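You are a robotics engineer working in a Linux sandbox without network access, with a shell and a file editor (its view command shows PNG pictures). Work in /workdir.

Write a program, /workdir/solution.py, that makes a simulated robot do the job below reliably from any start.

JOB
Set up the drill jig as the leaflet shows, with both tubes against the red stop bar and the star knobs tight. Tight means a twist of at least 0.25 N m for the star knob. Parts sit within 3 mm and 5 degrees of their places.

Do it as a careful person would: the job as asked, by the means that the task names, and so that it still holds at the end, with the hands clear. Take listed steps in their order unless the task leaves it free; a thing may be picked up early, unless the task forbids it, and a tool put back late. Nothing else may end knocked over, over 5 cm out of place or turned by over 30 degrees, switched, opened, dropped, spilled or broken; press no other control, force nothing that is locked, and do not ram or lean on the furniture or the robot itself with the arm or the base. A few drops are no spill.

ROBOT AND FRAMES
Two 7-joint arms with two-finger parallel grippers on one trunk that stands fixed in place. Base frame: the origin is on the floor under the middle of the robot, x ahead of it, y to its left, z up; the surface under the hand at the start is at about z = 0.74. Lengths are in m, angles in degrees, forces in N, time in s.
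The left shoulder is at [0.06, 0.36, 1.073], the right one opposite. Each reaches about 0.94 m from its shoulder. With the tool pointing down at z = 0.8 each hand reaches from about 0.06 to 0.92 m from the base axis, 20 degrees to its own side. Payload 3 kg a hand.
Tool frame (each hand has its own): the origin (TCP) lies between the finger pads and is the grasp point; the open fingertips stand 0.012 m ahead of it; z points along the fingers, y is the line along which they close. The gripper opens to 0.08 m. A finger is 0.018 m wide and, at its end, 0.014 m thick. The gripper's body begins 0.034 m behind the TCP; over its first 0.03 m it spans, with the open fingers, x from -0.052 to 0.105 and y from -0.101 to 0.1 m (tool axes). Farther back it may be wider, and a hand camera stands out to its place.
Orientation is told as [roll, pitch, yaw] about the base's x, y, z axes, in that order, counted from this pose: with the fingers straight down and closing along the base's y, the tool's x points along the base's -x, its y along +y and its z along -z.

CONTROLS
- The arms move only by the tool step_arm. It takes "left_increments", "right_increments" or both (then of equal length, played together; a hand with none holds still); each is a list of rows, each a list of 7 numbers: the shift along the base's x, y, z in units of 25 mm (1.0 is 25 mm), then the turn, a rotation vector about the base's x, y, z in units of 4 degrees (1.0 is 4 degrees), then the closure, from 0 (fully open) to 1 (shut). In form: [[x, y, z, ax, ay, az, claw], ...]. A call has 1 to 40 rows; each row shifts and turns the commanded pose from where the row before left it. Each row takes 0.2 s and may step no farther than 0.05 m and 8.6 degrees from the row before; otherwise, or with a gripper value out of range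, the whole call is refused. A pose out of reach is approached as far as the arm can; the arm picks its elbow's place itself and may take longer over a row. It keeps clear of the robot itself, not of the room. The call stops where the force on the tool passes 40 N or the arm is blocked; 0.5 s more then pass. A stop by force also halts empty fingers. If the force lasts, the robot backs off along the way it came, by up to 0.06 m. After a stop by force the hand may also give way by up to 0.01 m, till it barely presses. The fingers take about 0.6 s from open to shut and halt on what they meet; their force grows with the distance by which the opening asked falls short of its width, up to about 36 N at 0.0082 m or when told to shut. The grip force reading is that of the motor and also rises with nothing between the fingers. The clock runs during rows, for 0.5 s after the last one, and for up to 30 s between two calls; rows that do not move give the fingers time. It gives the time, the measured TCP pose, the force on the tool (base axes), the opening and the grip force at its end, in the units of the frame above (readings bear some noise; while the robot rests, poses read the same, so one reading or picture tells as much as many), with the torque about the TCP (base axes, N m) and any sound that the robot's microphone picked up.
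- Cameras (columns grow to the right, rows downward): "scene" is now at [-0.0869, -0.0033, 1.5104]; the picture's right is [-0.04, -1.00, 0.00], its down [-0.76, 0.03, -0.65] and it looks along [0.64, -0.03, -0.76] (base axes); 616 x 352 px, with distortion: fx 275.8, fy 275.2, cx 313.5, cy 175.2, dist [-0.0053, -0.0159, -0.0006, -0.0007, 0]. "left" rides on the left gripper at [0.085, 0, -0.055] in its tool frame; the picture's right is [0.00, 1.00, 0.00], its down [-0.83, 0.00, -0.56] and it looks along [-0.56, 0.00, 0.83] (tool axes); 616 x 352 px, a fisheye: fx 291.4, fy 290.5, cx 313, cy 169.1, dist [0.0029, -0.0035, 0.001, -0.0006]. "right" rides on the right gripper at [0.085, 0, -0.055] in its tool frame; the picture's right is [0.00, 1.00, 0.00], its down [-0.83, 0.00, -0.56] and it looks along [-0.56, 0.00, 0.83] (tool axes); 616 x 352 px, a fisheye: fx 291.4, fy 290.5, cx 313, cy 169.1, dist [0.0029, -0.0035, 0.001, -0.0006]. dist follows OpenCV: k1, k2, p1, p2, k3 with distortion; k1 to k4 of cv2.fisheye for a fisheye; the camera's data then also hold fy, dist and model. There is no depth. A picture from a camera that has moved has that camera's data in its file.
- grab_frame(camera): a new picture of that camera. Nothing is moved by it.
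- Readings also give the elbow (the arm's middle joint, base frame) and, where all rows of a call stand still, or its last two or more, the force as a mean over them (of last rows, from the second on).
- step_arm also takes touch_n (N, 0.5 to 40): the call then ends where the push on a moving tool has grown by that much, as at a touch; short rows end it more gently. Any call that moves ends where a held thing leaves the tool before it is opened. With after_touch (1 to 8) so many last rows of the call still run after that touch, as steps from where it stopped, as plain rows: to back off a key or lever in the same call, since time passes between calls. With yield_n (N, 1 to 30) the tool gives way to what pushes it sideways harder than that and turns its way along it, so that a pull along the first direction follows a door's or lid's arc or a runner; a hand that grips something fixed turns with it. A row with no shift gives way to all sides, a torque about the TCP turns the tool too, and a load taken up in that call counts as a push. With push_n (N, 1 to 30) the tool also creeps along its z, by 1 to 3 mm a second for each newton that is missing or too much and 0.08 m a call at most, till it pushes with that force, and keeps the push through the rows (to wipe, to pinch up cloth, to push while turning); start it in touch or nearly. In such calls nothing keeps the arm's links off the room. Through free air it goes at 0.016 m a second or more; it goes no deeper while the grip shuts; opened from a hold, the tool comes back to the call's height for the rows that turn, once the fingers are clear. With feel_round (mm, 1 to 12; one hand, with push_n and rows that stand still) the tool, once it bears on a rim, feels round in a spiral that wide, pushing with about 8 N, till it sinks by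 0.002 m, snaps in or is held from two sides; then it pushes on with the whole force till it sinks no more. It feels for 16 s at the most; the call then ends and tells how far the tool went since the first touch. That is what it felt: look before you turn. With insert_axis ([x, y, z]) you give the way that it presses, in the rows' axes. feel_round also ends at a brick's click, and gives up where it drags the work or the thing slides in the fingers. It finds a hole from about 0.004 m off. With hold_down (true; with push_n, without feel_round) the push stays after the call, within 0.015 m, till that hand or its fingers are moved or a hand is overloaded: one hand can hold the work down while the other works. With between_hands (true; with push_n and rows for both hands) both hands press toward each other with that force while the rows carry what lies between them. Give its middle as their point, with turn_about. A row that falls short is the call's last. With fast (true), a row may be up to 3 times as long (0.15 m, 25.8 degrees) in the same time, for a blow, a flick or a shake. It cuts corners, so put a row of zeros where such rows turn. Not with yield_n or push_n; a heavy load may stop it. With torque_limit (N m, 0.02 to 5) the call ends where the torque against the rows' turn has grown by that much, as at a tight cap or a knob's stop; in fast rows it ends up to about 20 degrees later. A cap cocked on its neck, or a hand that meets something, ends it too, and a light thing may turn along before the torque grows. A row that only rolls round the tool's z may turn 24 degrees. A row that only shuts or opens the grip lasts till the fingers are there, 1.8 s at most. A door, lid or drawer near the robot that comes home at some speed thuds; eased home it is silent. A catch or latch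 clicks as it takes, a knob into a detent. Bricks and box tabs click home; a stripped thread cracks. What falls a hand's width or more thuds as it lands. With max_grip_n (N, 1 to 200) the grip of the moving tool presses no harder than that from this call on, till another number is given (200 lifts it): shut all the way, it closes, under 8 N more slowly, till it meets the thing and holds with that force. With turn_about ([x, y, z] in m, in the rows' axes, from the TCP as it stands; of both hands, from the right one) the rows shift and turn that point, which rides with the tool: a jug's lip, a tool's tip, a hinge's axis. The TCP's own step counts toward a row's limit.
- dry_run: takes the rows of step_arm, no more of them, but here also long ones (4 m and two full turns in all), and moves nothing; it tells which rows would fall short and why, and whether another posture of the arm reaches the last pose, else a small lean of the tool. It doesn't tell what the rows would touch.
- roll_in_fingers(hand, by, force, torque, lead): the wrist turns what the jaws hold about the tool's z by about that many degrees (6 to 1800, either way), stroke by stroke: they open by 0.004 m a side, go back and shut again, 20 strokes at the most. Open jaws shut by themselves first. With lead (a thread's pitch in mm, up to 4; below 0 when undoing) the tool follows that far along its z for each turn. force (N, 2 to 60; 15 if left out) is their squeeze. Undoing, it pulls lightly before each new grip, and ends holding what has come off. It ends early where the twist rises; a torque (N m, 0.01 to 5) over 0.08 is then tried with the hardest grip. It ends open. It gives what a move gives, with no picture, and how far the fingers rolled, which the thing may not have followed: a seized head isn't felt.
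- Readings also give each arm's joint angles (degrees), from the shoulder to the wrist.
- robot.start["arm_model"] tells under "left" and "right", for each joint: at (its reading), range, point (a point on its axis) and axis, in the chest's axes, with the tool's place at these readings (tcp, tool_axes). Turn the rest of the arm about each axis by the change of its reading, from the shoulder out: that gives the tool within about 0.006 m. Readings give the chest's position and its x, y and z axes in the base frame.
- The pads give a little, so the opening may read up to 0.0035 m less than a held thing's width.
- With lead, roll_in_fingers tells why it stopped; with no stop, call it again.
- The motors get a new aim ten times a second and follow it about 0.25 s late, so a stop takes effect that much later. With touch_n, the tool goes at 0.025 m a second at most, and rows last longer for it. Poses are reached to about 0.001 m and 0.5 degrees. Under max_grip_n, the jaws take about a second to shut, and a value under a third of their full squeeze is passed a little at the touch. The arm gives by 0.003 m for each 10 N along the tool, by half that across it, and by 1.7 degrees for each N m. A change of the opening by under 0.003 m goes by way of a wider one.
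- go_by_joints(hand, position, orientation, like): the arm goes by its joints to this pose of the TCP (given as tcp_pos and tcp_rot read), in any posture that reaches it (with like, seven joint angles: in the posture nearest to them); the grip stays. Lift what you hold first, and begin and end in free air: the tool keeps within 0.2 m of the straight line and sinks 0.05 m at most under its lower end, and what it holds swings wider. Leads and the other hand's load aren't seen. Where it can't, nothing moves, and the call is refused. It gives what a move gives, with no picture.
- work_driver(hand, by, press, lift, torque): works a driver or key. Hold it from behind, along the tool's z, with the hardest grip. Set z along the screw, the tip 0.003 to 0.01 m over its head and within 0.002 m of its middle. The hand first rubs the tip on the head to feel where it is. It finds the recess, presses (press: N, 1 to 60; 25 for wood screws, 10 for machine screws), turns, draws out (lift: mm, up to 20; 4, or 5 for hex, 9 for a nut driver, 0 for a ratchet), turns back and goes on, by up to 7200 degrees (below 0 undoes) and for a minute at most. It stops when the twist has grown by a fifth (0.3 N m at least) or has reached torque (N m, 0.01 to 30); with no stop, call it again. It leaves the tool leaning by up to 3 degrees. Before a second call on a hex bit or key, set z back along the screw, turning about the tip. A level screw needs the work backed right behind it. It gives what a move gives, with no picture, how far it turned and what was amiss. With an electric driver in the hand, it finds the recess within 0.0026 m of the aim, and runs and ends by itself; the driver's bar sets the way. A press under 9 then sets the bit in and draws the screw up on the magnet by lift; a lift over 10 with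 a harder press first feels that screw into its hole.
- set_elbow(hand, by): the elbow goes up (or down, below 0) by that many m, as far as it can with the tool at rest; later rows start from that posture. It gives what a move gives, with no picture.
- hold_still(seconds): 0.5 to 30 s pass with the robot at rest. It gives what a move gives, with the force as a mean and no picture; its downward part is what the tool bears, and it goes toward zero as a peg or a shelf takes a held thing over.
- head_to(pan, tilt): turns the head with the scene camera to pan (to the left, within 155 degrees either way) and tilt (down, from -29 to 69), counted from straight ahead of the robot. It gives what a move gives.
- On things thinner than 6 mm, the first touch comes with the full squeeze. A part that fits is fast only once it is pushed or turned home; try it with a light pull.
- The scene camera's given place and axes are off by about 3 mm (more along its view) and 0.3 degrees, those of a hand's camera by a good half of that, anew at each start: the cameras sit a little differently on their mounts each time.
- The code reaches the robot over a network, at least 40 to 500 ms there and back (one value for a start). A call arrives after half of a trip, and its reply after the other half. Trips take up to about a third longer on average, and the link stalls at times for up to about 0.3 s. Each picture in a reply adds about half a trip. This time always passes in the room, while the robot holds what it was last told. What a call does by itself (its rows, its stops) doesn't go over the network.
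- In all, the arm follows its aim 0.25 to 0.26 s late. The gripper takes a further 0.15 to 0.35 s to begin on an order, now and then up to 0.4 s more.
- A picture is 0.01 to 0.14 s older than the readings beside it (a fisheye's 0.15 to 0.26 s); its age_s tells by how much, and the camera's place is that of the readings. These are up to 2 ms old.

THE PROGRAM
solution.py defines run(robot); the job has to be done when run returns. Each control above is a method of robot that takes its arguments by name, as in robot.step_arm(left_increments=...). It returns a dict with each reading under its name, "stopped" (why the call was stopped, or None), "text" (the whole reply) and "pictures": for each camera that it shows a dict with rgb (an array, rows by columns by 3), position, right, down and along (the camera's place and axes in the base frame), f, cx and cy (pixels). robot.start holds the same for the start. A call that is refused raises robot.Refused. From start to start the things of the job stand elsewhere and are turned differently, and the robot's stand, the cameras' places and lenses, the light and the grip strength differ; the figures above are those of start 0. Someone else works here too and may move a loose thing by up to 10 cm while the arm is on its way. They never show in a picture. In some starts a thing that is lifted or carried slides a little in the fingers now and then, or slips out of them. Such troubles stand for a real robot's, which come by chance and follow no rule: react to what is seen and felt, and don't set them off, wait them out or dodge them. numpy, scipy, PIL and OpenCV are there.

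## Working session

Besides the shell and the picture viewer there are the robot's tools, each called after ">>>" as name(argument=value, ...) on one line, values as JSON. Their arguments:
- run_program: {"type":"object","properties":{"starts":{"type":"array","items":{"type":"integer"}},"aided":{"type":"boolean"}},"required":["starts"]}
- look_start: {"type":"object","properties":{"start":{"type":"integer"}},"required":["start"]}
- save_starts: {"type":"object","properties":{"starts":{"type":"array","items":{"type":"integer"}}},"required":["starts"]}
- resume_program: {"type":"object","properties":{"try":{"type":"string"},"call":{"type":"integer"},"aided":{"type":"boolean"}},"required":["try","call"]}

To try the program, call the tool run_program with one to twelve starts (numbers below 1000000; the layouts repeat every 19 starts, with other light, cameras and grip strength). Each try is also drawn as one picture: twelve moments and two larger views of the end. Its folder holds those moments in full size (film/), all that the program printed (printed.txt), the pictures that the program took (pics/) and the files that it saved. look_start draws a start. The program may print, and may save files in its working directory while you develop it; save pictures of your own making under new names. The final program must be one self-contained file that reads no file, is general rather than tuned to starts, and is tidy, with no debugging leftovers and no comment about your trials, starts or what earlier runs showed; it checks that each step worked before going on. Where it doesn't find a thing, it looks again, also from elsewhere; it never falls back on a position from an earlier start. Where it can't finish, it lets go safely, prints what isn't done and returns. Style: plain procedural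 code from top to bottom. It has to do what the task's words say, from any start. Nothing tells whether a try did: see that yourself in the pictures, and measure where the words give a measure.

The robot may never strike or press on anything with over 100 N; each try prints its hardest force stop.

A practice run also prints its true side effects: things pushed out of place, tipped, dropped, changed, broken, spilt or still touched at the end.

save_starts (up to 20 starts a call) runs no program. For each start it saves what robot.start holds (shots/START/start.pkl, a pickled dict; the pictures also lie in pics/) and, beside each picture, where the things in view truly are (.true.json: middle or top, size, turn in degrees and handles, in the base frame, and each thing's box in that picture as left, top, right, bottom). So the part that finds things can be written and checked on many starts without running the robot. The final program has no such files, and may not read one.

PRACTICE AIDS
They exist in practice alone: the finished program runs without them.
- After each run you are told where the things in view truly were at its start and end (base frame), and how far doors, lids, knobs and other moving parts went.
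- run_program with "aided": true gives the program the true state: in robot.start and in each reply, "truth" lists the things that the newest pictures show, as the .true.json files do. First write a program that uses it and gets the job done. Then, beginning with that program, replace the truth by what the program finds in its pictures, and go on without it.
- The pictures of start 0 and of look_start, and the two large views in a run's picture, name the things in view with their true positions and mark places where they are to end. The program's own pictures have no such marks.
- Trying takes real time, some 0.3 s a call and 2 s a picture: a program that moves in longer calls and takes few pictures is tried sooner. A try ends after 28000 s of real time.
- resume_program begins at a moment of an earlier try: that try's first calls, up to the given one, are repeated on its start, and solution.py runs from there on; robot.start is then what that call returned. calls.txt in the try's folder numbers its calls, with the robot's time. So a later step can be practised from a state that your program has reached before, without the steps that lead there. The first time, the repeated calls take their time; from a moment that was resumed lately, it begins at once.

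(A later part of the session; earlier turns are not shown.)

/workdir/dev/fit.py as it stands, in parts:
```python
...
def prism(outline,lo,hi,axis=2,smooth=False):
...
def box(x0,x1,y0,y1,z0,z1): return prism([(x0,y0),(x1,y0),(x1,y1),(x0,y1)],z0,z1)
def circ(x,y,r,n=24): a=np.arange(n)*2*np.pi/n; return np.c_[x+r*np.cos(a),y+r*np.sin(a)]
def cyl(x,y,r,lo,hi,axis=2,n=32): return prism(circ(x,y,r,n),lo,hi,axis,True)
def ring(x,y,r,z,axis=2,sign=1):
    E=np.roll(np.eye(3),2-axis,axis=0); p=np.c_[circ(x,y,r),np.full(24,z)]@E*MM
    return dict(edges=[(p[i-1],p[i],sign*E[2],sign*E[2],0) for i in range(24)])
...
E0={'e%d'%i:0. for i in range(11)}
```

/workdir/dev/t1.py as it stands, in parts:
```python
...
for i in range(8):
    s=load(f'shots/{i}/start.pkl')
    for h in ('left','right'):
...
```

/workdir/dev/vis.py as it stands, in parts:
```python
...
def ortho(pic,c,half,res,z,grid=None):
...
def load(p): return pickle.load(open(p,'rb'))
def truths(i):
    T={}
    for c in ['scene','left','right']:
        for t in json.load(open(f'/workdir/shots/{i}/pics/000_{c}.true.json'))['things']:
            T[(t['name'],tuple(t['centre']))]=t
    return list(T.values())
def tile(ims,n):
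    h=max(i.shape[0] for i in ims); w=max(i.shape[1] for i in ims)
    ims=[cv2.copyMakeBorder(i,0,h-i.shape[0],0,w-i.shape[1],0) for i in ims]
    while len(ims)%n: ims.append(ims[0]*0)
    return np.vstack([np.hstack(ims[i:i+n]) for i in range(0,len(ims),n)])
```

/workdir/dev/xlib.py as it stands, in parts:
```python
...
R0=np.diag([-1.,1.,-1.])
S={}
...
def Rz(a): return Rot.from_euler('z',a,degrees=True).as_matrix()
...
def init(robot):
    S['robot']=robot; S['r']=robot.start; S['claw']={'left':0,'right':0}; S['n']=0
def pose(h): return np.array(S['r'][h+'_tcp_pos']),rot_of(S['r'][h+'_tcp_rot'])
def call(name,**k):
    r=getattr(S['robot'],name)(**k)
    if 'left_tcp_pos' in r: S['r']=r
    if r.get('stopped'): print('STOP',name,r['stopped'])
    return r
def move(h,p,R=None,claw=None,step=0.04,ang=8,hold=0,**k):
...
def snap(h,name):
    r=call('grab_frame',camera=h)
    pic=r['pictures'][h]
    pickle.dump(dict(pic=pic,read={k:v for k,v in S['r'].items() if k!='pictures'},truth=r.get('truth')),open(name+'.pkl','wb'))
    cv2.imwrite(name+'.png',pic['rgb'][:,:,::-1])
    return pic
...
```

View /workdir/my/a.png

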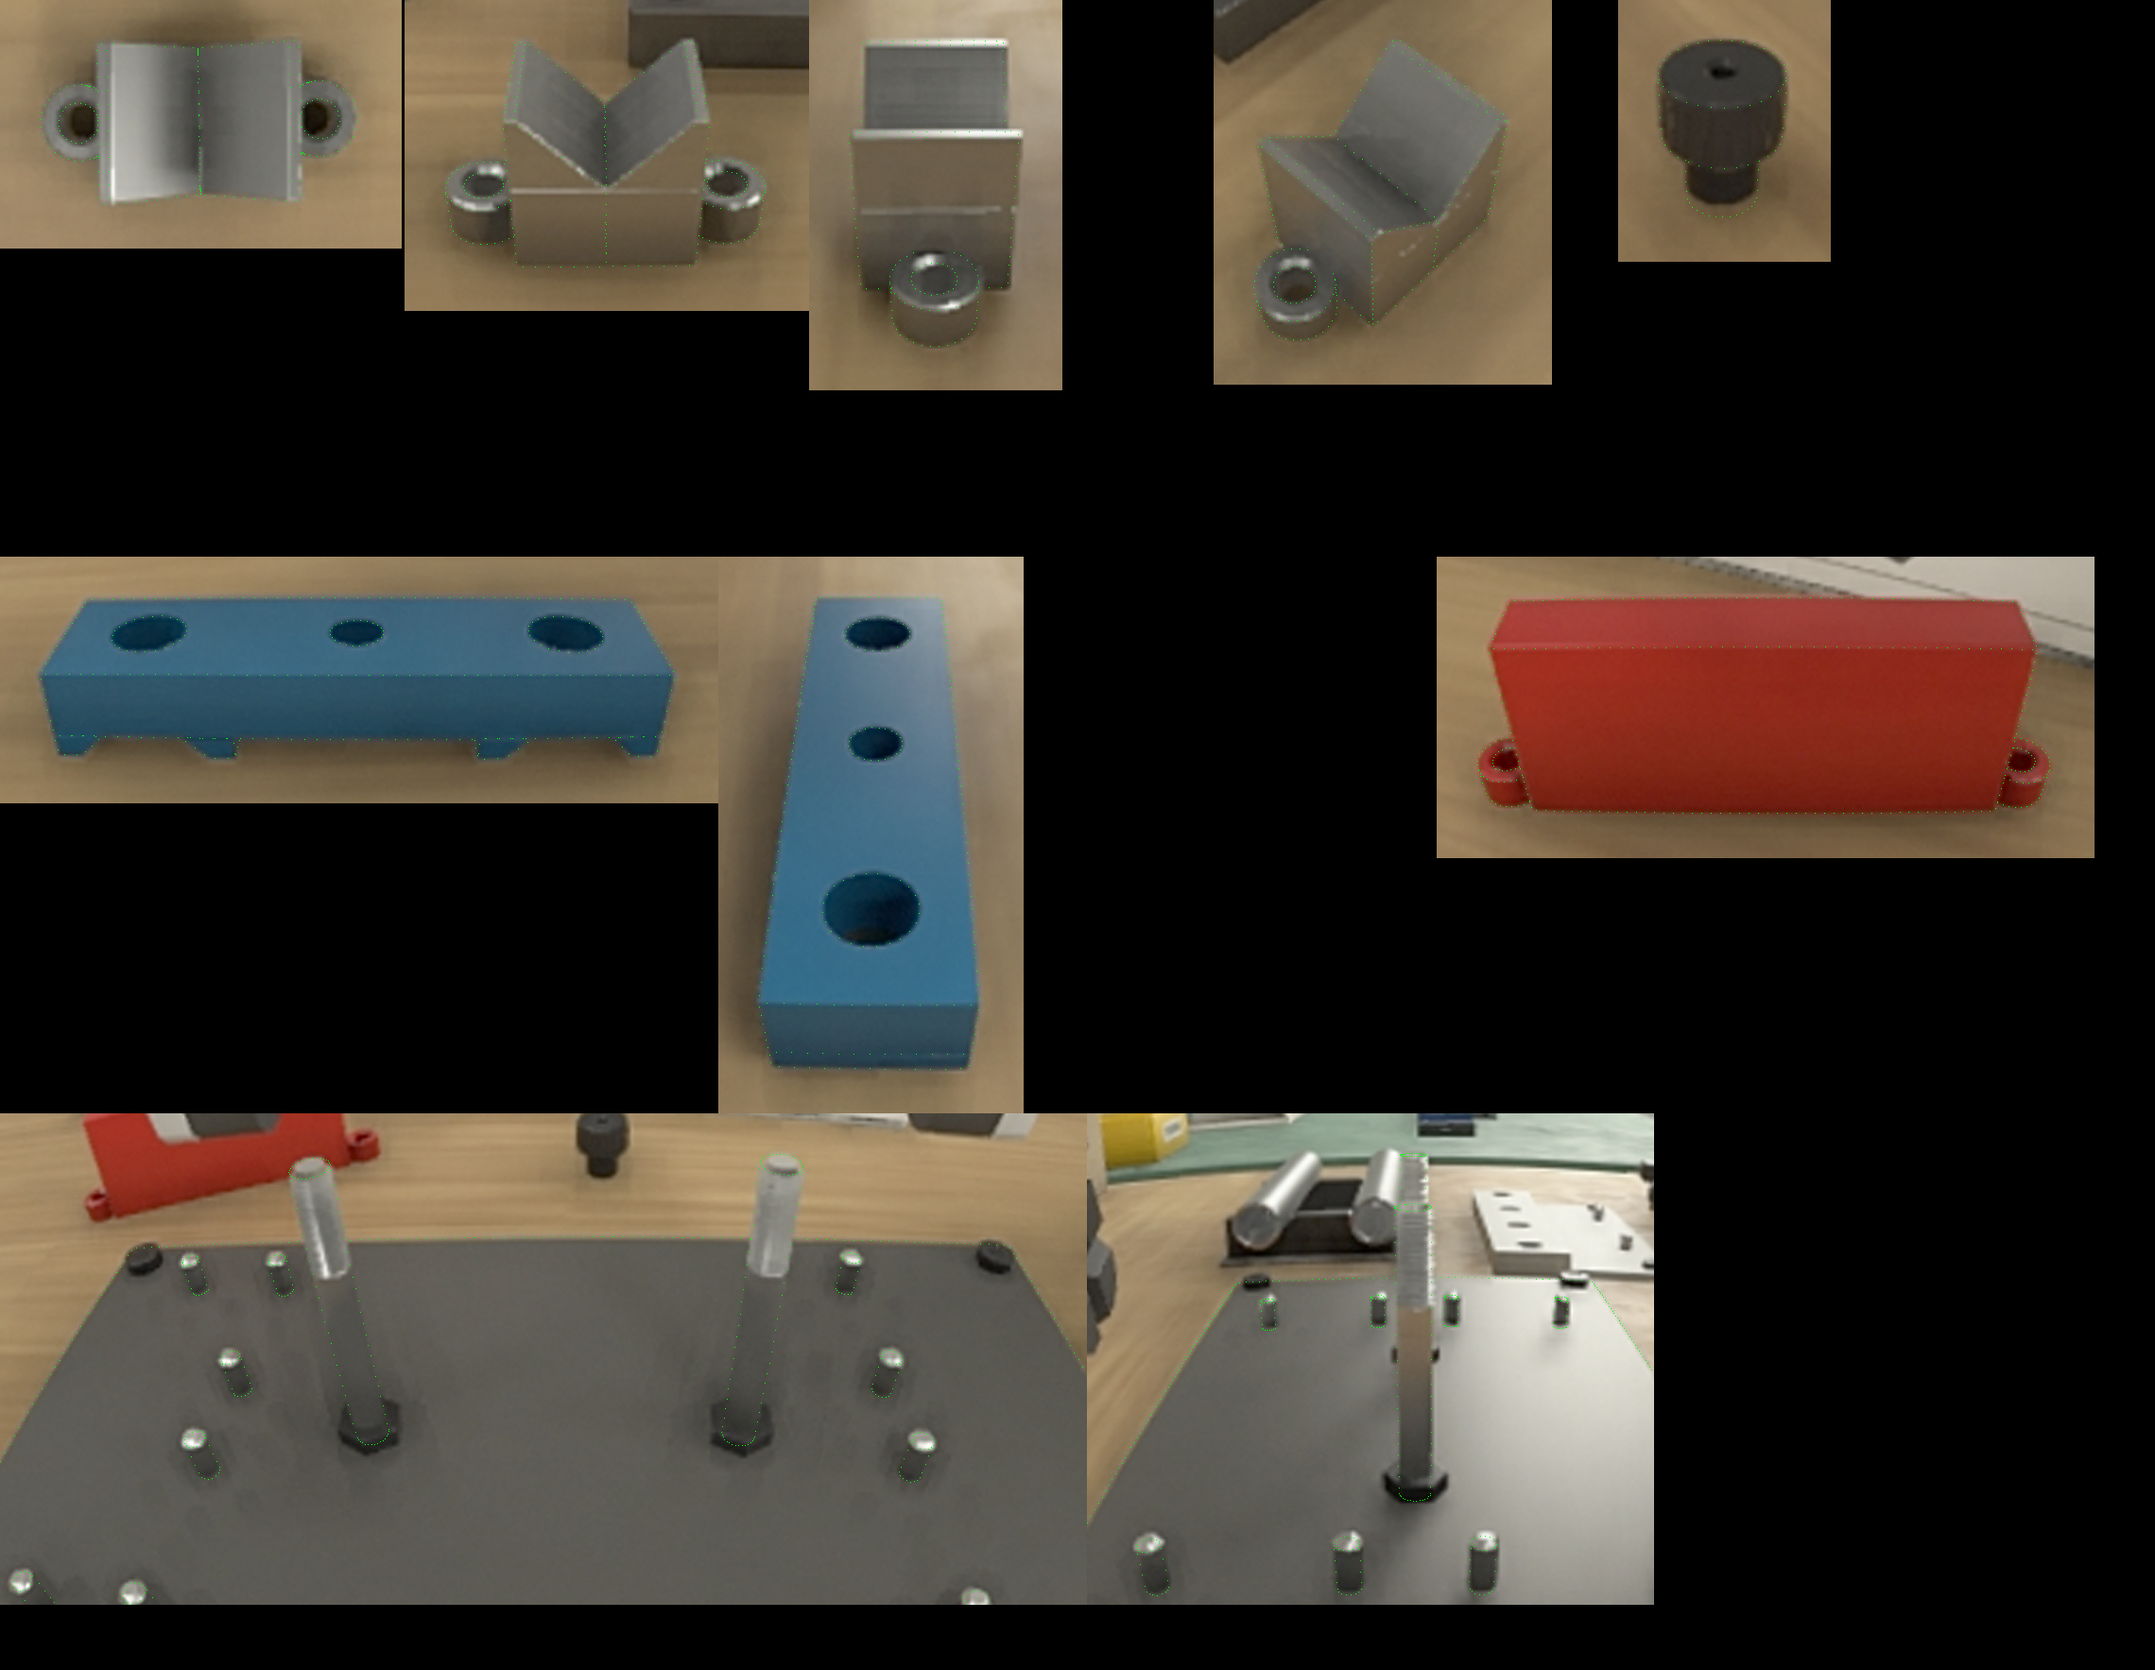

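```bash
cd /workdir; cat >> dev/xlib.py <<'EOF'
def settle(h,p,R,tol=0.0004,n=6):
    out=[]
    for i in range(n):
        e=np.array(p)-pose(h)[0]; out.append(round(float(np.linalg.norm(e[:2]))*1000,1))
        if np.linalg.norm(e[:2])<tol and abs(e[2])<0.001: break
        p0,Ra=pose(h); w=Rot.from_matrix(R@Ra.T).as_rotvec(degrees=True)
        call('step_arm',**{h+'_increments':[[float(v) for v in [*(0.7*e/0.025),*(0.7*w/4),S['claw'][h]]]]})
    print('settle',out)
def rel(h,d,n=1,hold=0,claw=None,**k):
    if claw is not None: S['claw'][h]=claw
    return call('step_arm',**{h+'_increments':[[float(v)/25/n for v in d]+[0,0,0,S['claw'][h]]]*n+[[0]*6+[S['claw'][h]]]*hold},**k)
def show(h,tag,ref=0):
    r=S['r']; print(tag,np.round((pose(h)[0]-ref)*1000,1),r[h+'_tcp_rot'],'F',r.get(h+'_mean force',r[h+'_wrist_force']),'T',r[h+'_ft_torque'],'op',r[h+'_opening'],r[h+'_finger_force'],{k:v for k,v in r.items() if not k.startswith(('left','right','chest','head','pictures','text','truth','stopped')) and k!='t'})
EOF
cat dev/xlib.py > solution.py; cat >> solution.py <<'EOF'
def run(robot):
    init(robot)
    move('right',[0.40,-0.45,1.1])
    h='left'
    R=Rz(-89.5)@R0
    move(h,[0.3382,0.2007,0.88],R,claw=0.45)
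    g=np.array([0.3382,0.2007,0.7565])
    move(h,g+[0,0,0.03],R); snap(h,'pre'); move(h,g,R); settle(h,g,R); show(h,'at',g)
    rel(h,[0,0,0],claw=1,hold=1); show(h,'grip',g)
    rel(h,[0,0,30],n=2,hold=2); show(h,'lift',g); snap(h,'held')
    rel(h,[0,0,80],n=3)
    t=np.array([0.4686-0.034,0.0511+0.080,0.7715])
    move(h,t+[0,0,0.1],R0); move(h,t+[0,0,0.03],R0,hold=2); snap(h,'hover')
    for off in ([2,0],[0,2],[1.5,0],[0,-1.5],[-1,0],[0,1],[0,0]):
        a=t+np.array(off+[13])/1000
        move(h,a,R0); settle(h,a,R0); show(h,'over %s'%off,t)
        if off==[0,0]: snap(h,'over')
        rel(h,[0,0,-15],n=5,touch_n=6); show(h,'down',t)
        if off==[0,0]: break
        rel(h,[0,0,t[2]*1000+14-pose(h)[0][2]*1000],n=2); show(h,'up',t)
    rel(h,[0,0,0],hold=4,push_n=15); show(h,'push',t); print(S['r']['text'][:300])
    snap(h,'down')
    rel(h,[0,0,3],n=3,touch_n=5); show(h,'pull',t)
    rel(h,[0,0,0],claw=0.55,hold=1); rel(h,[0,0,40],n=2,hold=2); snap(h,'after')
EOF
```

```text
(no output)
```

>>> run_program(starts=[3])

```text
start 3: the program ran to its end; ended at 64 s after 67 calls; force stops 0; side effects: none; picture: runs/008_start3/film.png
truly, at the start (base frame, m): tube saddle middle [0.34, 0.2, 0.755], turned -180.0 degrees; tube saddle middle [0.449, 0.465, 0.755], turned 62.0 degrees; tube saddle middle [0.276, 0.353, 0.755], turned 37.0 degrees; tube saddle middle [0.438, 0.259, 0.755], turned 46.0 degrees; stop bar middle [0.617, 0.186, 0.762], turned -161.0 degrees; undrilled tube middle [0.49, -0.25, 0.77], turned -90.0 degrees; undrilled tube middle [0.55, -0.25, 0.77], turned -90.0 degrees; clamp strap middle [0.357, 0.377, 0.748], turned 168.0 degrees; drill bush middle [0.616, 0.038, 0.751], turned -170.0 degrees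; drill bush middle [0.316, -0.021, 0.751], turned -114.0 degrees; clamp strap middle [0.57, 0.391, 0.748], turned 177.0 degrees; drill bush middle [0.365, 0.069, 0.751], turned 112.0 degrees; drill bush middle [0.294, 0.048, 0.751], turned -5.0 degrees; star knob middle [0.304, -0.253, 0.758], turned 9.0 degrees; star knob middle [0.284, -0.36, 0.758], turned -10.0 degrees; leaflet middle [0.778, 0.102, 0.873], turned -96.0 degrees
truly, at the end (base frame, m): tube saddle middle [0.436, 0.13, 0.771], turned -90.0 degrees; tube saddle middle [0.449, 0.465, 0.755], turned 62.0 degrees; tube saddle middle [0.276, 0.353, 0.755], turned 37.0 degrees; tube saddle middle [0.438, 0.259, 0.755], turned 46.0 degrees; stop bar middle [0.617, 0.186, 0.762], turned -161.0 degrees; undrilled tube middle [0.49, -0.25, 0.77], turned -90.0 degrees; undrilled tube middle [0.55, -0.25, 0.77], turned -90.0 degrees; clamp strap middle [0.357, 0.377, 0.748], turned 168.0 degrees; drill bush middle [0.616, 0.038, 0.751], turned -170.0 degrees; drill bush middle [0.316, -0.021, 0.751], turned -114.0 degrees; clamp strap middle [0.57, 0.391, 0.748], turned 177.0 degrees; drill bush middle [0.365, 0.069, 0.751], turned 112.0 degrees; drill bush middle [0.294, 0.048, 0.751], turned -5.0 degrees; star knob middle [0.304, -0.253, 0.758], turned 9.0 degrees; star knob middle [0.284, -0.36, 0.758], turned -10.0 degrees; leaflet middle [0.778, 0.102, 0.873], turned -96.0 degrees
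.1 {}
STOP step_arm stopped in row 5 (left hand): the force on the tool changed by as much as was asked; the commanded pose now lies on the row's line, as far along as the tool got
down [ 0.  -1.3  1. ] [-0.2, -0.3, 0.0] F [1.2, 0.7, 0.1] T [0.0, -0.02, 0.03] op 0.0239 30.3 {}
up [-0.9 -1.9 14. ] [-0.2, -0.2, 0.0] F [0.2, 0.6, -1.0] T [0.01, 0.02, 0.02] op 0.0239 30.0 {}
settle [0.9, 0.4, 1.0, 0.7, 0.4, 0.4]
over [-1, 0] [-1.4  1.  13.2] [-0.2, -0.1, 0.0] F [0.3, 0.1, -1.6] T [0.02, -0.02, 0.03] op 0.0239 30.1 {}
STOP step_arm stopped in row 2 (left hand): the force on the tool changed by as much as was asked; the commanded pose now lies on the row's line, as far along as the tool got
down [-1.2  0.7 12.5] [-0.2, -0.2, -0.1] F [0.4, -0.4, 0.4] T [0.0, -0.07, 0.04] op 0.0239 30.1 {}
up [-1.2  0.9 13.8] [-0.2, 0.0, 0.0] F [0.3, 0.4, -1.1] T [0.04, 0.02, 0.0] op 0.0239 29.9 {}
settle [1.0, 1.0, 0.7, 0.5, 0.4, 0.4]
over [0, 1] [ 0.1  1.6 13.1] [-0.2, 0.0, -0.1] F [-0.7, 0.4, -1.4] T [0.0, 0.01, 0.01] op 0.0239 30.3 {}
STOP step_arm stopped in row 3 (left hand): the force on the tool changed by as much as was asked; the commanded pose now lies on the row's line, as far along as the tool got
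down [ 0.2  0.6 12. ] [-0.3, -0.1, -0.1] F [0.3, -1.2, -1.1] T [-0.01, 0.01, -0.04] op 0.0239 29.7 {}
up [ 0.1  0.9 13.7] [-0.2, 0.0, -0.1] F [0.6, -1.2, -1.6] T [-0.03, 0.03, 0.02] op 0.0239 29.4 {}
settle [0.7, 0.9, 1.2, 0.8, 0.3]
over [0, 0] [-0.3 -0.1 13. ] [-0.2, 0.0, -0.1] F [0.8, 0.1, -1.3] T [-0.01, 0.02, 0.02] op 0.0239 29.9 {}
STOP step_arm stopped in row 5 (left hand): the force on the tool changed by as much as was asked; the commanded pose now lies on the row's line, as far along as the tool got
down [ 0.3 -0.9  1.1] [0.1, -0.1, -0.1] F [-0.4, -0.3, 0.6] T [-0.01, -0.02, 0.01] op 0.0239 30.3 {}
push [ 0.3 -0.9  1. ] [-0.1, -0.2, -0.1] F [-2.89, -0.2, 12.26] T [-0.1, 0.08, 0.01] op 0.0239 29.5 {}
t: 60.1
left_tcp_pos: [0.4349, 0.1302, 0.7725]
left_tcp_rot: [-0.1, -0.2, -0.1]
left_wrist_force: [-3.5, 0.1, 13.9]
left_mean force: [-2.89, -0.2, 12.26]
left_ft_torque: [-0.1, 0.08, 0.01]
left_opening: 0.0239
left_finger_force: 29.5
left_joint angles: [27.0, 21.2, 3.3, 146.9, -5.7, 11.8, 35.5]
left
STOP step_arm stopped in row 2 (left hand): the force on the tool changed by as much as was asked; the commanded pose now lies on the row's line, as far along as the tool got
pull [ 0.2 -0.9  1. ] [-0.2, -0.2, -0.1] F [-0.5, -1.4, 0.3] T [-0.03, 0.03, 0.02] op 0.0239 30.1 {}
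```

```bash
cd /workdir; D=$(ls -d runs/0* | tail -1); cat $D/printed.txt | cut -c1-260; python3 -c "
import sys; sys.path.insert(0,'dev')
from vis import *
cv2.imwrite('my/a.png',tile([(255*(cv2.imread('$D/'+n+'.png')[::-1,::-1]/255.)**.7).astype(np.uint8) for n in 'pre held hover over down after'.split()],3))"
```

```text
settle [2.2, 0.9, 0.6, 0.4, 0.3]
at [-0.3  0.1  0. ] [-0.1, 0.4, -89.4] F [1.0, 0.3, 0.0] T [0.01, -0.01, -0.03] op 0.0441 0.1 {}
grip [-1.1  0.2  0.1] [-0.1, 0.3, -89.4] F [0.15, 0.43, 0.46] T [-0.01, 0.0, -0.03] op 0.0239 30.3 {}
lift [-1.3 -0.8 30.1] [-0.1, 0.3, -89.4] F [-0.73, -0.03, -1.1] T [0.03, 0.01, 0.0] op 0.0239 29.8 {}
settle [0.2]
over [2, 0] [ 2.2 -0.1 12.9] [0.1, 0.0, 0.0] F [0.8, 0.0, -1.6] T [-0.02, -0.01, 0.02] op 0.0239 30.0 {}
STOP step_arm stopped in row 2 (left hand): the force on the tool changed by as much as was asked; the commanded pose now lies on the row's line, as far along as the tool got
down [ 2.  -0.2 12.2] [0.0, 0.1, 0.1] F [-0.9, -0.6, 0.2] T [-0.01, 0.06, 0.03] op 0.0239 30.2 {}
up [ 1.6  0.7 12.8] [0.1, 0.1, 0.0] F [-0.6, 0.6, -0.9] T [0.02, 0.03, 0.01] op 0.0239 29.8 {}
settle [1.0, 0.5, 0.5, 0.5, 0.6, 1.2]
over [0, 2] [ 0.6  3.  13.3] [0.1, 0.1, 0.0] F [0.9, 0.5, 0.2] T [-0.01, -0.01, 0.01] op 0.0239 29.8 {}
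STOP step_arm stopped in row 2 (left hand): the force on the tool changed by as much as was asked; the commanded pose now lies on the row's line, as far along as the tool got
down [ 0.9  1.9 13.1] [0.1, 0.1, 0.0] F [-0.3, -0.1, 0.6] T [-0.04, 0.03, 0.02] op 0.0239 30.2 {}
up [ 0.6  2.1 14.1] [0.1, 0.1, 0.1] F [0.5, 0.7, -0.6] T [0.0, 0.04, 0.01] op 0.0239 30.4 {}
settle [0.4]
over [1.5, 0] [ 1.3 -0.3 13.2] [0.1, 0.1, 0.0] F [0.1, 0.4, -1.5] T [-0.01, 0.01, 0.02] op 0.0239 30.2 {}
STOP step_arm stopped in row 3 (left hand): the force on the tool changed by as much as was asked; the commanded pose now lies on the row's line, as far along as the tool got
down [ 1.  -0.2 11.5] [0.0, 0.1, 0.0] F [-1.6, -2.3, -0.5] T [-0.04, 0.0, -0.03] op 0.0239 30.1 {}
up [ 2.   0.2 14.2] [0.1, 0.1, 0.1] F [-0.1, 0.5, -0.9] T [0.0, -0.01, 0.02] op 0.0239 29.9 {}
settle [0.4, 0.5, 0.3]
over [0, -1.5] [-0.2 -1.3 12.9] [-0.2, -0.2, 0.0] F [0.0, 0.1, -2.4] T [-0.04, 0.0, -0.03] op 0.0239 30.1 {}
STOP step_arm stopped in row 5 (left hand): the force on the tool changed by as much as was asked; the commanded pose now lies on the row's line, as far along as the tool got
down [ 0.  -1.3  1. ] [-0.2, -0.3, 0.0] F [1.2, 0.7, 0.1] T [0.0, -0.02, 0.03] op 0.0239 30.3 {}
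up [-0.9 -1.9 14. ] [-0.2, -0.2, 0.0] F [0.2, 0.6, -1.0] T [0.01, 0.02, 0.02] op 0.0239 30.0 {}
settle [0.9, 0.4, 1.0, 0.7, 0.4, 0.4]
over [-1, 0] [-1.4  1.  13.2] [-0.2, -0.1, 0.0] F [0.3, 0.1, -1.6] T [0.02, -0.02, 0.03] op 0.0239 30.1 {}
STOP step_arm stopped in row 2 (left hand): the force on the tool changed by as much as was asked; the commanded pose now lies on the row's line, as far along as the tool got
down [-1.2  0.7 12.5] [-0.2, -0.2, -0.1] F [0.4, -0.4, 0.4] T [0.0, -0.07, 0.04] op 0.0239 30.1 {}
up [-1.2  0.9 13.8] [-0.2, 0.0, 0.0] F [0.3, 0.4, -1.1] T [0.04, 0.02, 0.0] op 0.0239 29.9 {}
settle [1.0, 1.0, 0.7, 0.5, 0.4, 0.4]
over [0, 1] [ 0.1  1.6 13.1] [-0.2, 0.0, -0.1] F [-0.7, 0.4, -1.4] T [0.0, 0.01, 0.01] op 0.0239 30.3 {}
STOP step_arm stopped in row 3 (left hand): the force on the tool changed by as much as was asked; the commanded pose now lies on the row's line, as far along as the tool got
down [ 0.2  0.6 12. ] [-0.3, -0.1, -0.1] F [0.3, -1.2, -1.1] T [-0.01, 0.01, -0.04] op 0.0239 29.7 {}
up [ 0.1  0.9 13.7] [-0.2, 0.0, -0.1] F [0.6, -1.2, -1.6] T [-0.03, 0.03, 0.02] op 0.0239 29.4 {}
settle [0.7, 0.9, 1.2, 0.8, 0.3]
over [0, 0] [-0.3 -0.1 13. ] [-0.2, 0.0, -0.1] F [0.8, 0.1, -1.3] T [-0.01, 0.02, 0.02] op 0.0239 29.9 {}
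STOP step_arm stopped in row 5 (left hand): the force on the tool changed by as much as was asked; the commanded pose now lies on the row's line, as far along as the tool got
down [ 0.3 -0.9  1.1] [0.1, -0.1, -0.1] F [-0.4, -0.3, 0.6] T [-0.01, -0.02, 0.01] op 0.0239 30.3 {}
push [ 0.3 -0.9  1. ] [-0.1, -0.2, -0.1] F [-2.89, -0.2, 12.26] T [-0.1, 0.08, 0.01] op 0.0239 29.5 {}
t: 60.1
left_tcp_pos: [0.4349, 0.1302, 0.7725]
left_tcp_rot: [-0.1, -0.2, -0.1]
left_wrist_force: [-3.5, 0.1, 13.9]
left_mean force: [-2.89, -0.2, 12.26]
left_ft_torque: [-0.1, 0.08, 0.01]
left_opening: 0.0239
left_finger_force: 29.5
left_joint angles: [27.0, 21.2, 3.3, 146.9, -5.7, 11.8, 35.5]
left
STOP step_arm stopped in row 2 (left hand): the force on the tool changed by as much as was asked; the commanded pose now lies on the row's line, as far along as the tool got
pull [ 0.2 -0.9  1. ] [-0.2, -0.2, -0.1] F [-0.5, -1.4, 0.3] T [-0.03, 0.03, 0.02] op 0.0239 30.1 {}
```

View /workdir/my/a.png

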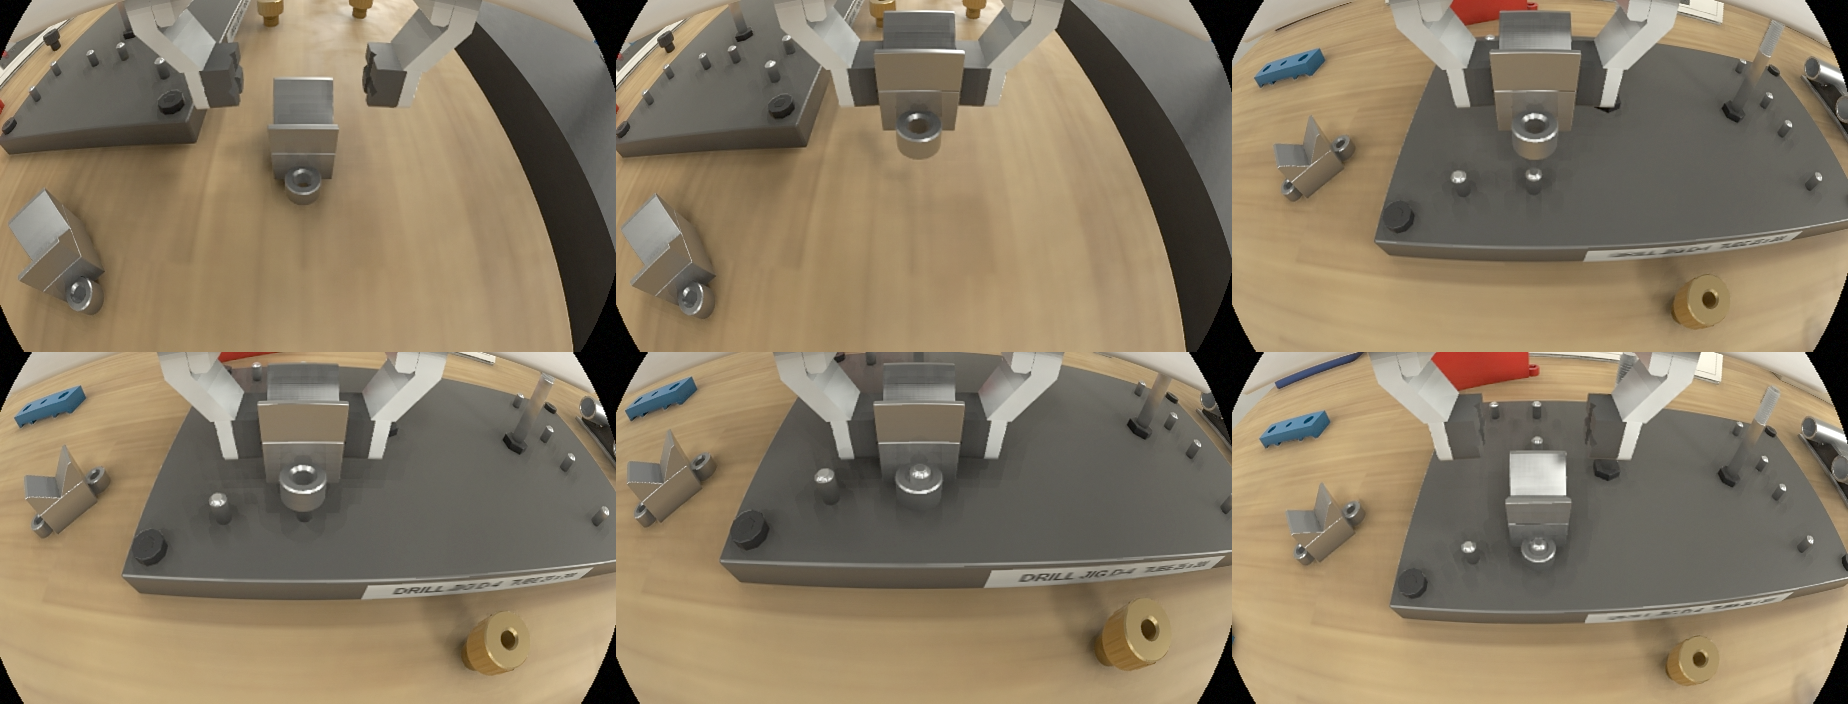

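```bash
cd /workdir; cat dev/xlib.py > solution.py; cat >> solution.py <<'EOF'
def run(robot):
    init(robot)
    move('right',[0.40,-0.45,1.1])
    h='left'
    R=Rz(-89.5)@R0
    move(h,[0.3382,0.2007,0.88],R,claw=0.45)
    g=np.array([0.3382,0.2007,0.7565])
    move(h,g+[0,0,0.03],R); move(h,g,R); settle(h,g,R); show(h,'at',g)
    rel(h,[0,0,0],claw=1,hold=1); show(h,'grip',g)
    rel(h,[0,0,110],n=4)
    t=np.array([0.4349,0.1302,0.7725])
    move(h,t+[0,0,0.1],R0); move(h,t+[0,0,0.03],R0,hold=2)
    for off,fr in (([1.3,0],0),([0,1.3],0),([-1.8,0],0),([0,-2],3),([2,1],3),([-2.5,1.5],4),([1,-1],2)):
        a=t+np.array(off+[12.5])/1000
        move(h,a,R0); settle(h,a,R0,n=4); show(h,'over %s'%off,t)
        rel(h,[0,0,-9],n=3,touch_n=4); show(h,'down',t)
        t0=S['r']['t']
        if fr: rel(h,[0,0,0],hold=1,push_n=12,feel_round=fr)
        else: rel(h,[0,0,0],hold=8,push_n=15)
        show(h,'push %.1f s'%(S['r']['t']-t0),t)
        rel(h,[0,0,t[2]*1000+18-pose(h)[0][2]*1000],n=4); show(h,'up',t)
    snap(h,'after')
EOF
```

```text
(no output)
```

>>> run_program(starts=[3])

```text
start 3: the program ran to its end; ended at 99 s after 50 calls; force stops 0; side effects: jig vee is still touched; picture: runs/009_start3/film.png
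truly, at the start (base frame, m): tube saddle middle [0.34, 0.2, 0.755], turned -180.0 degrees; tube saddle middle [0.449, 0.465, 0.755], turned 62.0 degrees; tube saddle middle [0.276, 0.353, 0.755], turned 37.0 degrees; tube saddle middle [0.438, 0.259, 0.755], turned 46.0 degrees; stop bar middle [0.617, 0.186, 0.762], turned -161.0 degrees; undrilled tube middle [0.49, -0.25, 0.77], turned -90.0 degrees; undrilled tube middle [0.55, -0.25, 0.77], turned -90.0 degrees; clamp strap middle [0.357, 0.377, 0.748], turned 168.0 degrees; drill bush middle [0.616, 0.038, 0.751], turned -170.0 degrees; drill bush middle [0.316, -0.021, 0.751], turned -114.0 degrees; clamp strap middle [0.57, 0.391, 0.748], turned 177.0 degrees; drill bush middle [0.365, 0.069, 0.751], turned 112.0 degrees; drill bush middle [0.294, 0.048, 0.751], turned -5.0 degrees; star knob middle [0.304, -0.253, 0.758], turned 9.0 degrees; star knob middle [0.284, -0.36, 0.758], turned -10.0 degrees; leaflet middle [0.778, 0.102, 0.873], turned -96.0 degrees
truly, at the end (base frame, m): tube saddle middle [0.436, 0.125, 0.788], turned -89.0 degrees; tube saddle middle [0.449, 0.465, 0.755], turned 62.0 degrees; tube saddle middle [0.276, 0.353, 0.755], turned 37.0 degrees; tube saddle middle [0.438, 0.259, 0.755], turned 46.0 degrees; stop bar middle [0.617, 0.186, 0.762], turned -161.0 degrees; undrilled tube middle [0.49, -0.25, 0.77], turned -90.0 degrees; undrilled tube middle [0.55, -0.25, 0.77], turned -90.0 degrees; clamp strap middle [0.357, 0.377, 0.748], turned 168.0 degrees; drill bush middle [0.616, 0.038, 0.751], turned -170.0 degrees; drill bush middle [0.316, -0.021, 0.751], turned -114.0 degrees; clamp strap middle [0.57, 0.391, 0.748], turned 177.0 degrees; drill bush middle [0.365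, 0.069, 0.751], turned 112.0 degrees; drill bush middle [0.294, 0.048, 0.751], turned -5.0 degrees; star knob middle [0.304, -0.253, 0.758], turned 9.0 degrees; star knob middle [0.284, -0.36, 0.758], turned -10.0 degrees; leaflet middle [0.778, 0.102, 0.873], turned -96.0 degrees
again, or is held from two sides; the commanded pose is now the measured one
push 2.9 s [ 0.6 -0.4 -0.9] [-0.1, 0.0, 0.0] F [-0.27, 2.25, 5.05] T [0.03, -0.03, -0.02] op 0.0238 30.0 {'the left tool went since the first touch': [0.0, 0.0005, -0.0102]}
up [ 0.8 -0.4 18.1] [-0.1, 0.0, 0.0] F [0.0, 0.6, -1.0] T [0.0, 0.01, 0.0] op 0.0238 30.3 {}
settle [0.3]
over [2, 1] [ 2.   0.7 13. ] [-0.1, 0.0, 0.0] F [0.2, 0.4, -1.4] T [-0.01, 0.0, 0.07] op 0.0238 30.6 {}
STOP step_arm stopped in row 3 (left hand): the force on the tool changed by as much as was asked; the commanded pose now lies on the row's line, as far along as the tool got
down [1.3 0.6 9.6] [-0.1, 0.0, 0.0] F [-0.9, -0.4, -1.4] T [-0.02, 0.02, 0.01] op 0.0238 29.9 {}
push 18.4 s [ 0.6  0.1 -0.9] [0.0, -0.1, 0.8] F [0.15, -0.14, 5.77] T [0.04, 0.09, -0.2] op 0.0238 30.6 {'the left tool went since the first touch': [-0.0002, -0.0001, -0.0001]}
up [ 1.3  2.9 13.5] [0.0, -0.1, 1.3] F [-0.3, 0.1, -0.7] T [0.03, -0.01, 0.0] op 0.0238 29.9 {}
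settle [0.5, 0.6, 0.4, 0.5]
over [-2.5, 1.5] [-2.   0.7 12.4] [0.0, 0.0, 0.0] F [-0.5, 0.3, -1.3] T [0.02, 0.03, 0.02] op 0.0238 30.0 {}
STOP step_arm stopped in row 2 (left hand): the force on the tool changed by as much as was asked; the commanded pose now lies on the row's line, as far along as the tool got
down [-2.1  0.2 10.7] [0.0, -0.1, 0.0] F [0.7, -0.5, -0.9] T [0.01, 0.01, 0.01] op 0.0238 30.1 {}
STOP step_arm stopped in row 2 (left hand): it sank and bears again, or is held from two sides; the commanded pose is now the measured one
push 3.8 s [ 0.8  0.3 -0.9] [0.2, -0.1, 0.0] F [1.13, 0.31, 5.45] T [-0.03, 0.0, 0.03] op 0.0238 29.8 {'the left tool went since the first touch': [0.0017, 0.0002, -0.0107]}
up [ 0.3 -0.3 17.5] [0.2, 0.0, 0.0] F [0.2, -0.3, -1.8] T [0.01, -0.01, 0.03] op 0.0238 30.2 {}
settle [1.1, 0.4, 0.3]
over [1, -1] [ 0.7 -1.1 12.3] [0.2, -0.1, 0.0] F [-0.3, 0.1, -1.0] T [0.03, 0.01, -0.02] op 0.0238 29.8 {}
STOP step_arm stopped in row 3 (left hand): the force on the tool changed by as much as was asked; the commanded pose now lies on the row's line, as far along as the tool got
down [ 0.8 -0.3  9. ] [0.2, 0.0, 0.0] F [0.2, 0.6, -0.9] T [0.0, 0.0, -0.02] op 0.0238 29.9 {}
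push 18.0 s [ 0.7 -0.2 -1. ] [0.5, -0.1, 0.7] F [0.6, 0.93, 6.28] T [0.04, -0.12, -0.22] op 0.0238 29.9 {'the left tool went since the first touch': [-0.0001, -0.0002, -0.0001]}
up [ 1.  -5.3 15.6] [0.5, -0.1, 0.7] F [0.7, 0.4, -1.1] T [0.02, 0.03, -0.01] op 0.0238 30.0 {}
```

```bash
cd /workdir; D=$(ls -d runs/0* | tail -1); cat $D/printed.txt | grep -v "changed by as much" | cut -c1-330 | head -28
```

```text
settle [2.1, 1.0, 0.3]
at [-0.2 -0.2 -0.7] [-0.4, 0.0, -89.5] F [0.5, 0.1, 0.2] T [-0.01, -0.02, -0.01] op 0.0441 0.1 {}
grip [-0.3 -0.2 -0.6] [-0.3, 0.0, -89.5] F [-0.11, -0.13, 0.28] T [0.02, -0.02, -0.03] op 0.0238 30.4 {}
settle [0.2]
over [1.3, 0] [ 1.1  0.1 11.8] [0.0, 0.0, -0.1] F [-0.5, 0.4, -1.4] T [0.01, -0.01, 0.0] op 0.0238 30.1 {}
down [0.7 0.  9.1] [0.0, 0.1, -0.1] F [-1.8, 0.6, -1.7] T [0.0, 0.08, 0.01] op 0.0238 30.7 {}
push 2.4 s [ 0.7  0.2 -0.6] [0.0, -0.1, -0.2] F [-6.98, -0.92, 9.28] T [0.0, 0.13, 0.15] op 0.0238 30.2 {}
up [ 1.   0.4 12.7] [0.0, 0.1, -0.1] F [-0.3, 1.1, -1.2] T [-0.01, 0.01, -0.01] op 0.0238 30.4 {}
settle [0.8, 0.4]
over [0, 1.3] [-0.3  1.1 12.6] [0.1, -0.4, -0.1] F [-0.6, -0.2, -1.8] T [0.01, 0.0, 0.01] op 0.0238 30.4 {}
down [ 0.   0.9 10. ] [0.0, -0.4, -0.1] F [0.2, -1.1, 0.3] T [0.01, 0.04, 0.04] op 0.0238 30.1 {}
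push 2.4 s [ 0.2  0.4 -0.7] [0.0, -0.4, -0.2] F [0.84, -2.84, 8.42] T [0.04, 0.19, 0.05] op 0.0238 30.1 {}
up [-0.7  2.1 11.3] [0.0, -0.4, -0.1] F [0.4, -0.6, -1.8] T [-0.01, -0.04, 0.01] op 0.0238 30.3 {}
settle [0.2]
over [-1.8, 0] [-1.8 -0.2 13.1] [0.0, 0.1, -0.1] F [-0.3, 0.1, -1.3] T [0.02, 0.01, -0.02] op 0.0238 29.9 {}
down [-1.5  0.  10.7] [0.0, 0.1, -0.1] F [1.3, 0.7, 0.2] T [0.03, -0.05, -0.01] op 0.0238 30.5 {}
push 2.4 s [ 0.4 -0.2 -0.5] [0.0, -0.2, 0.0] F [3.26, 2.71, 7.26] T [0.03, 0.15, 0.09] op 0.0238 30.2 {}
up [-2.4 -1.1 12.6] [0.0, -0.1, 0.0] F [-0.1, -0.2, -0.8] T [-0.01, 0.02, -0.01] op 0.0238 30.6 {}
settle [0.5, 0.4, 0.4, 0.7]
over [0, -2] [ 0.2 -1.6 12.4] [0.0, -0.1, 0.0] F [-0.1, 0.3, -1.8] T [-0.02, -0.01, 0.01] op 0.0238 30.0 {}
down [-0.2 -1.2  9.9] [0.0, -0.1, -0.1] F [-0.2, 0.6, -0.1] T [-0.03, -0.01, -0.01] op 0.0238 29.8 {}
STOP step_arm stopped in row 2 (left hand): it sank and bears again, or is held from two sides; the commanded pose is now the measured one
push 2.9 s [ 0.6 -0.4 -0.9] [-0.1, 0.0, 0.0] F [-0.27, 2.25, 5.05] T [0.03, -0.03, -0.02] op 0.0238 30.0 {'the left tool went since the first touch': [0.0, 0.0005, -0.0102]}
up [ 0.8 -0.4 18.1] [-0.1, 0.0, 0.0] F [0.0, 0.6, -1.0] T [0.0, 0.01, 0.0] op 0.0238 30.3 {}
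settle [0.3]
over [2, 1] [ 2.   0.7 13. ] [-0.1, 0.0, 0.0] F [0.2, 0.4, -1.4] T [-0.01, 0.0, 0.07] op 0.0238 30.6 {}
down [1.3 0.6 9.6] [-0.1, 0.0, 0.0] F [-0.9, -0.4, -1.4] T [-0.02, 0.02, 0.01] op 0.0238 29.9 {}
push 18.4 s [ 0.6  0.1 -0.9] [0.0, -0.1, 0.8] F [0.15, -0.14, 5.77] T [0.04, 0.09, -0.2] op 0.0238 30.6 {'the left tool went since the first touch': [-0.0002, -0.0001, -0.0001]}
```

```bash
cd /workdir; ls . dev runs; cat > dev/t6.py <<'EOF'
import sys; sys.path.insert(0,'dev')
from vis import *
ims=[]
for i in (0,5,7,8,11,14,16,17):
    s=load(f'shots/{i}/start.pkl'); T=truths(i)
    tubes=[t['centre'] for t in T if 'tube' in t['name'] and 'undr' in t['name'] and abs(t['centre'][2]-0.77)<1e-3]
    c=np.array(tubes[0][:2])
    im=ortho(s['pictures']['right'],(c[0]+0.02,c[1]),(0.24,0.24),0.001,0.76,0.05)
    cv2.putText(im,str(i),(400,470),0,1,(0,0,255),2); ims.append(im)
cv2.imwrite('my/a.png',tile(ims,4))
EOF
python3 dev/t6.py
```

```text
.:
dev
my
pics
runs
shots
solution.py
start0

dev:
cal3.pkl
fit.py
t1.py
t2.py
t3.py
t4.py
t5.py
vis.py
xlib.py

runs:
002_start3
003_start3
004_start3
005_start3
006_start3
007_start3
008_start3
009_start3
```

View /workdir/my/a.png

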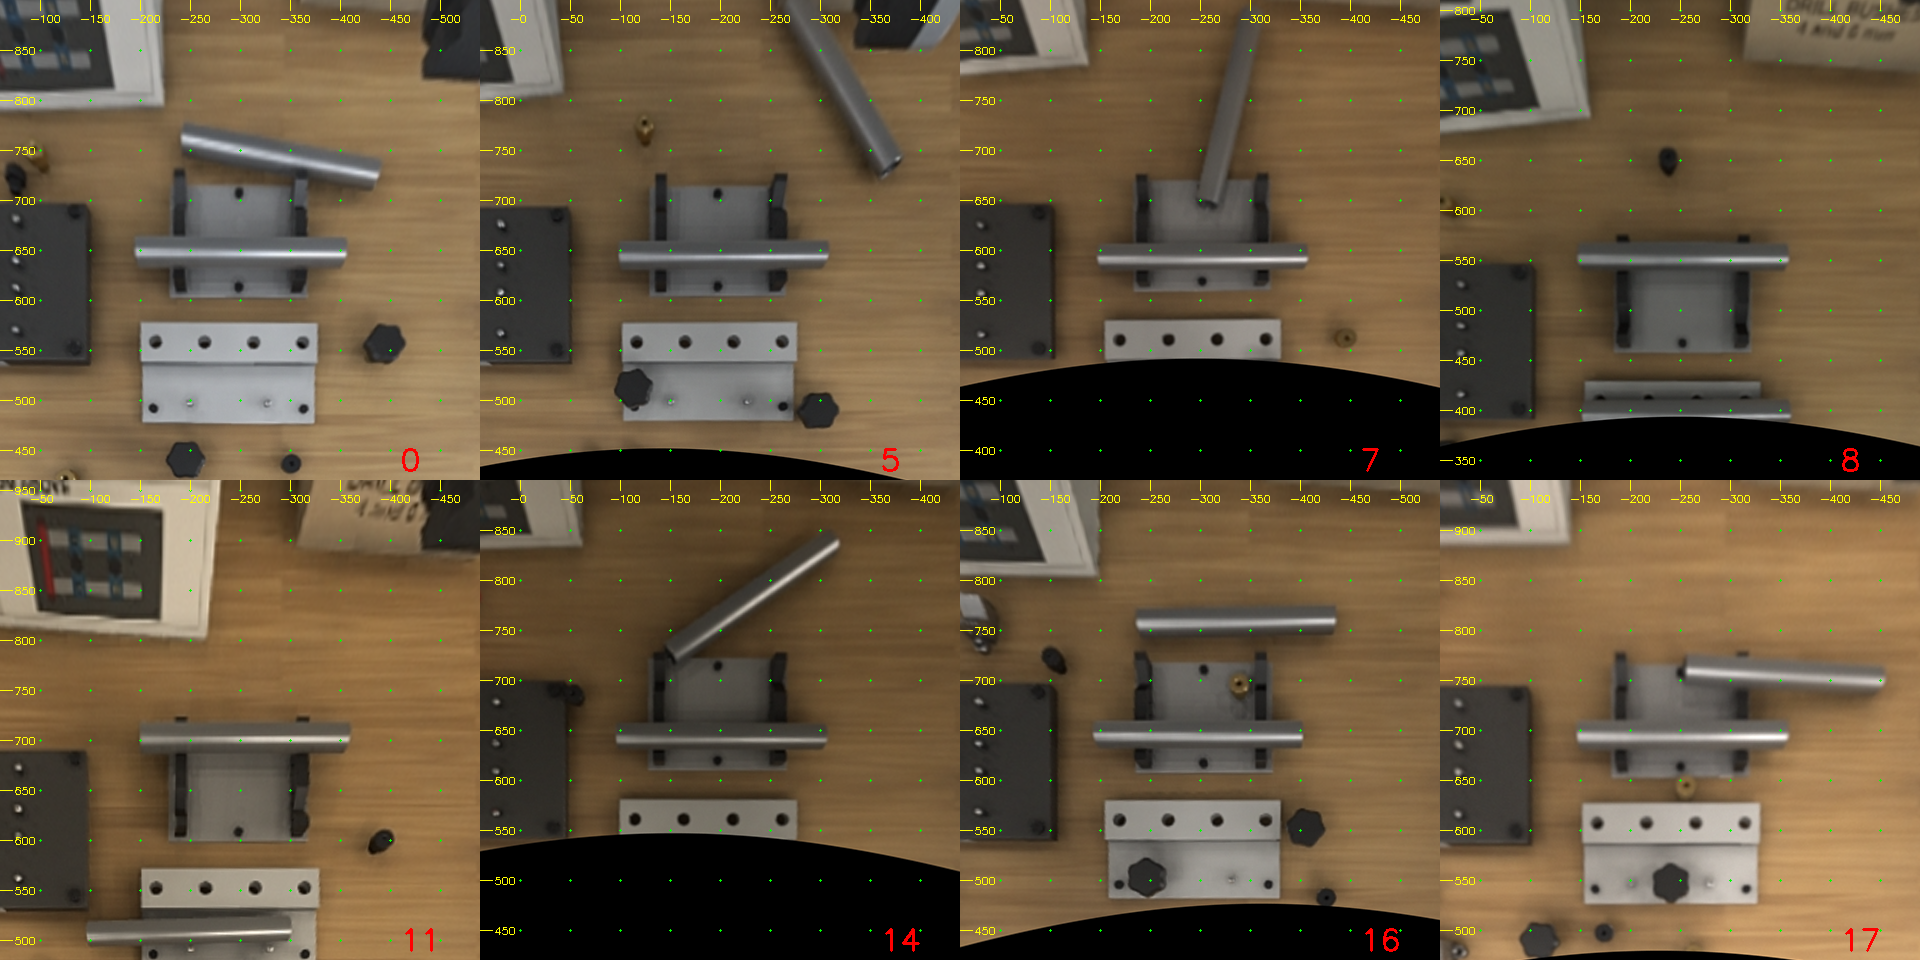

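```bash
cd /workdir; cat > dev/t7.py <<'EOF'
import sys; sys.path.insert(0,'dev')
from fit import *
L=lambda s:[load('runs/004_start3/%s.pkl'%n) for n in s.split()]
out=[]
# right-hand mount from the racks and parts themselves
def racks(x):
    s=[box(x['b0'],x['b1'],x['by0'],x['by1'],0,x['bh']),box(x['b1'],x['b2'],x['by0'],x['by1'],0,x['bh2'])]
    s+=[ring(x['hx'],x['hy']+k*x['hd'],6.3,x['bh2']) for k in (-1.5,-.5,.5,1.5)]
    s+=[cyl(x['px'],y,3,0,x['ph'],n=12) for y in (x['py0'],x['py1'])]
    s+=[cyl(x['sx'],y,4.5,0,x['sh'],n=12) for y in (x['sy0'],x['sy1'])]
    s+=[box(x['t0'],x['t1'],-300-x['ty'],-300+x['ty'],0,x['th'])]
    for k in (1,-1):
        y0,y1=sorted((-300+k*x['u0'],-300+k*x['u1']))
        s+=[box(x['v0'],x['v1'],y0,y1,0,x['uh'])]
    s+=[cyl(0,0,0,0,0) for _ in ()]
    s+=[prism(circ(30,a,12.5,32),-400,-200,1,True) for a in (20,80)]
    return s
x0=dict(E0,x=470,y=50,z=740,yaw=0,b0=-140,b1=-80,b2=-40,by0=-375,by1=-205,bh=5,bh2=14,hx=-60,hy=-290,hd=48,px=-120,py0=-250,py1=-328,ph=14,sx=-126,sy0=-215,sy1=-362,sh=8,t0=-5,t1=100,ty=66,th=4,u0=55,u1=65,v0=0,v1=100,uh=28)
V=L('rack_top rack_a tube_top tube_a knob_a')
e=np.zeros(6)
ims=[ortho(V[0]['pic'],(0.38,-0.24),(0.07,0.11),0.00028,0.745,0.01),ortho(V[2]['pic'],(0.52,-0.25),(0.07,0.11),0.00028,0.744,0.01)]
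k=L('knob_top')[0]['pic']
ims.append(ortho(k,(0.284,-0.36),(0.03,0.03),0.00012,0.773,0.005))
cv2.imwrite('my/a.png',(255*(tile(ims,3)[:,:2080]/255.)**0.7).astype(np.uint8))
EOF
python3 dev/t7.py
```

```text
(no output)
```

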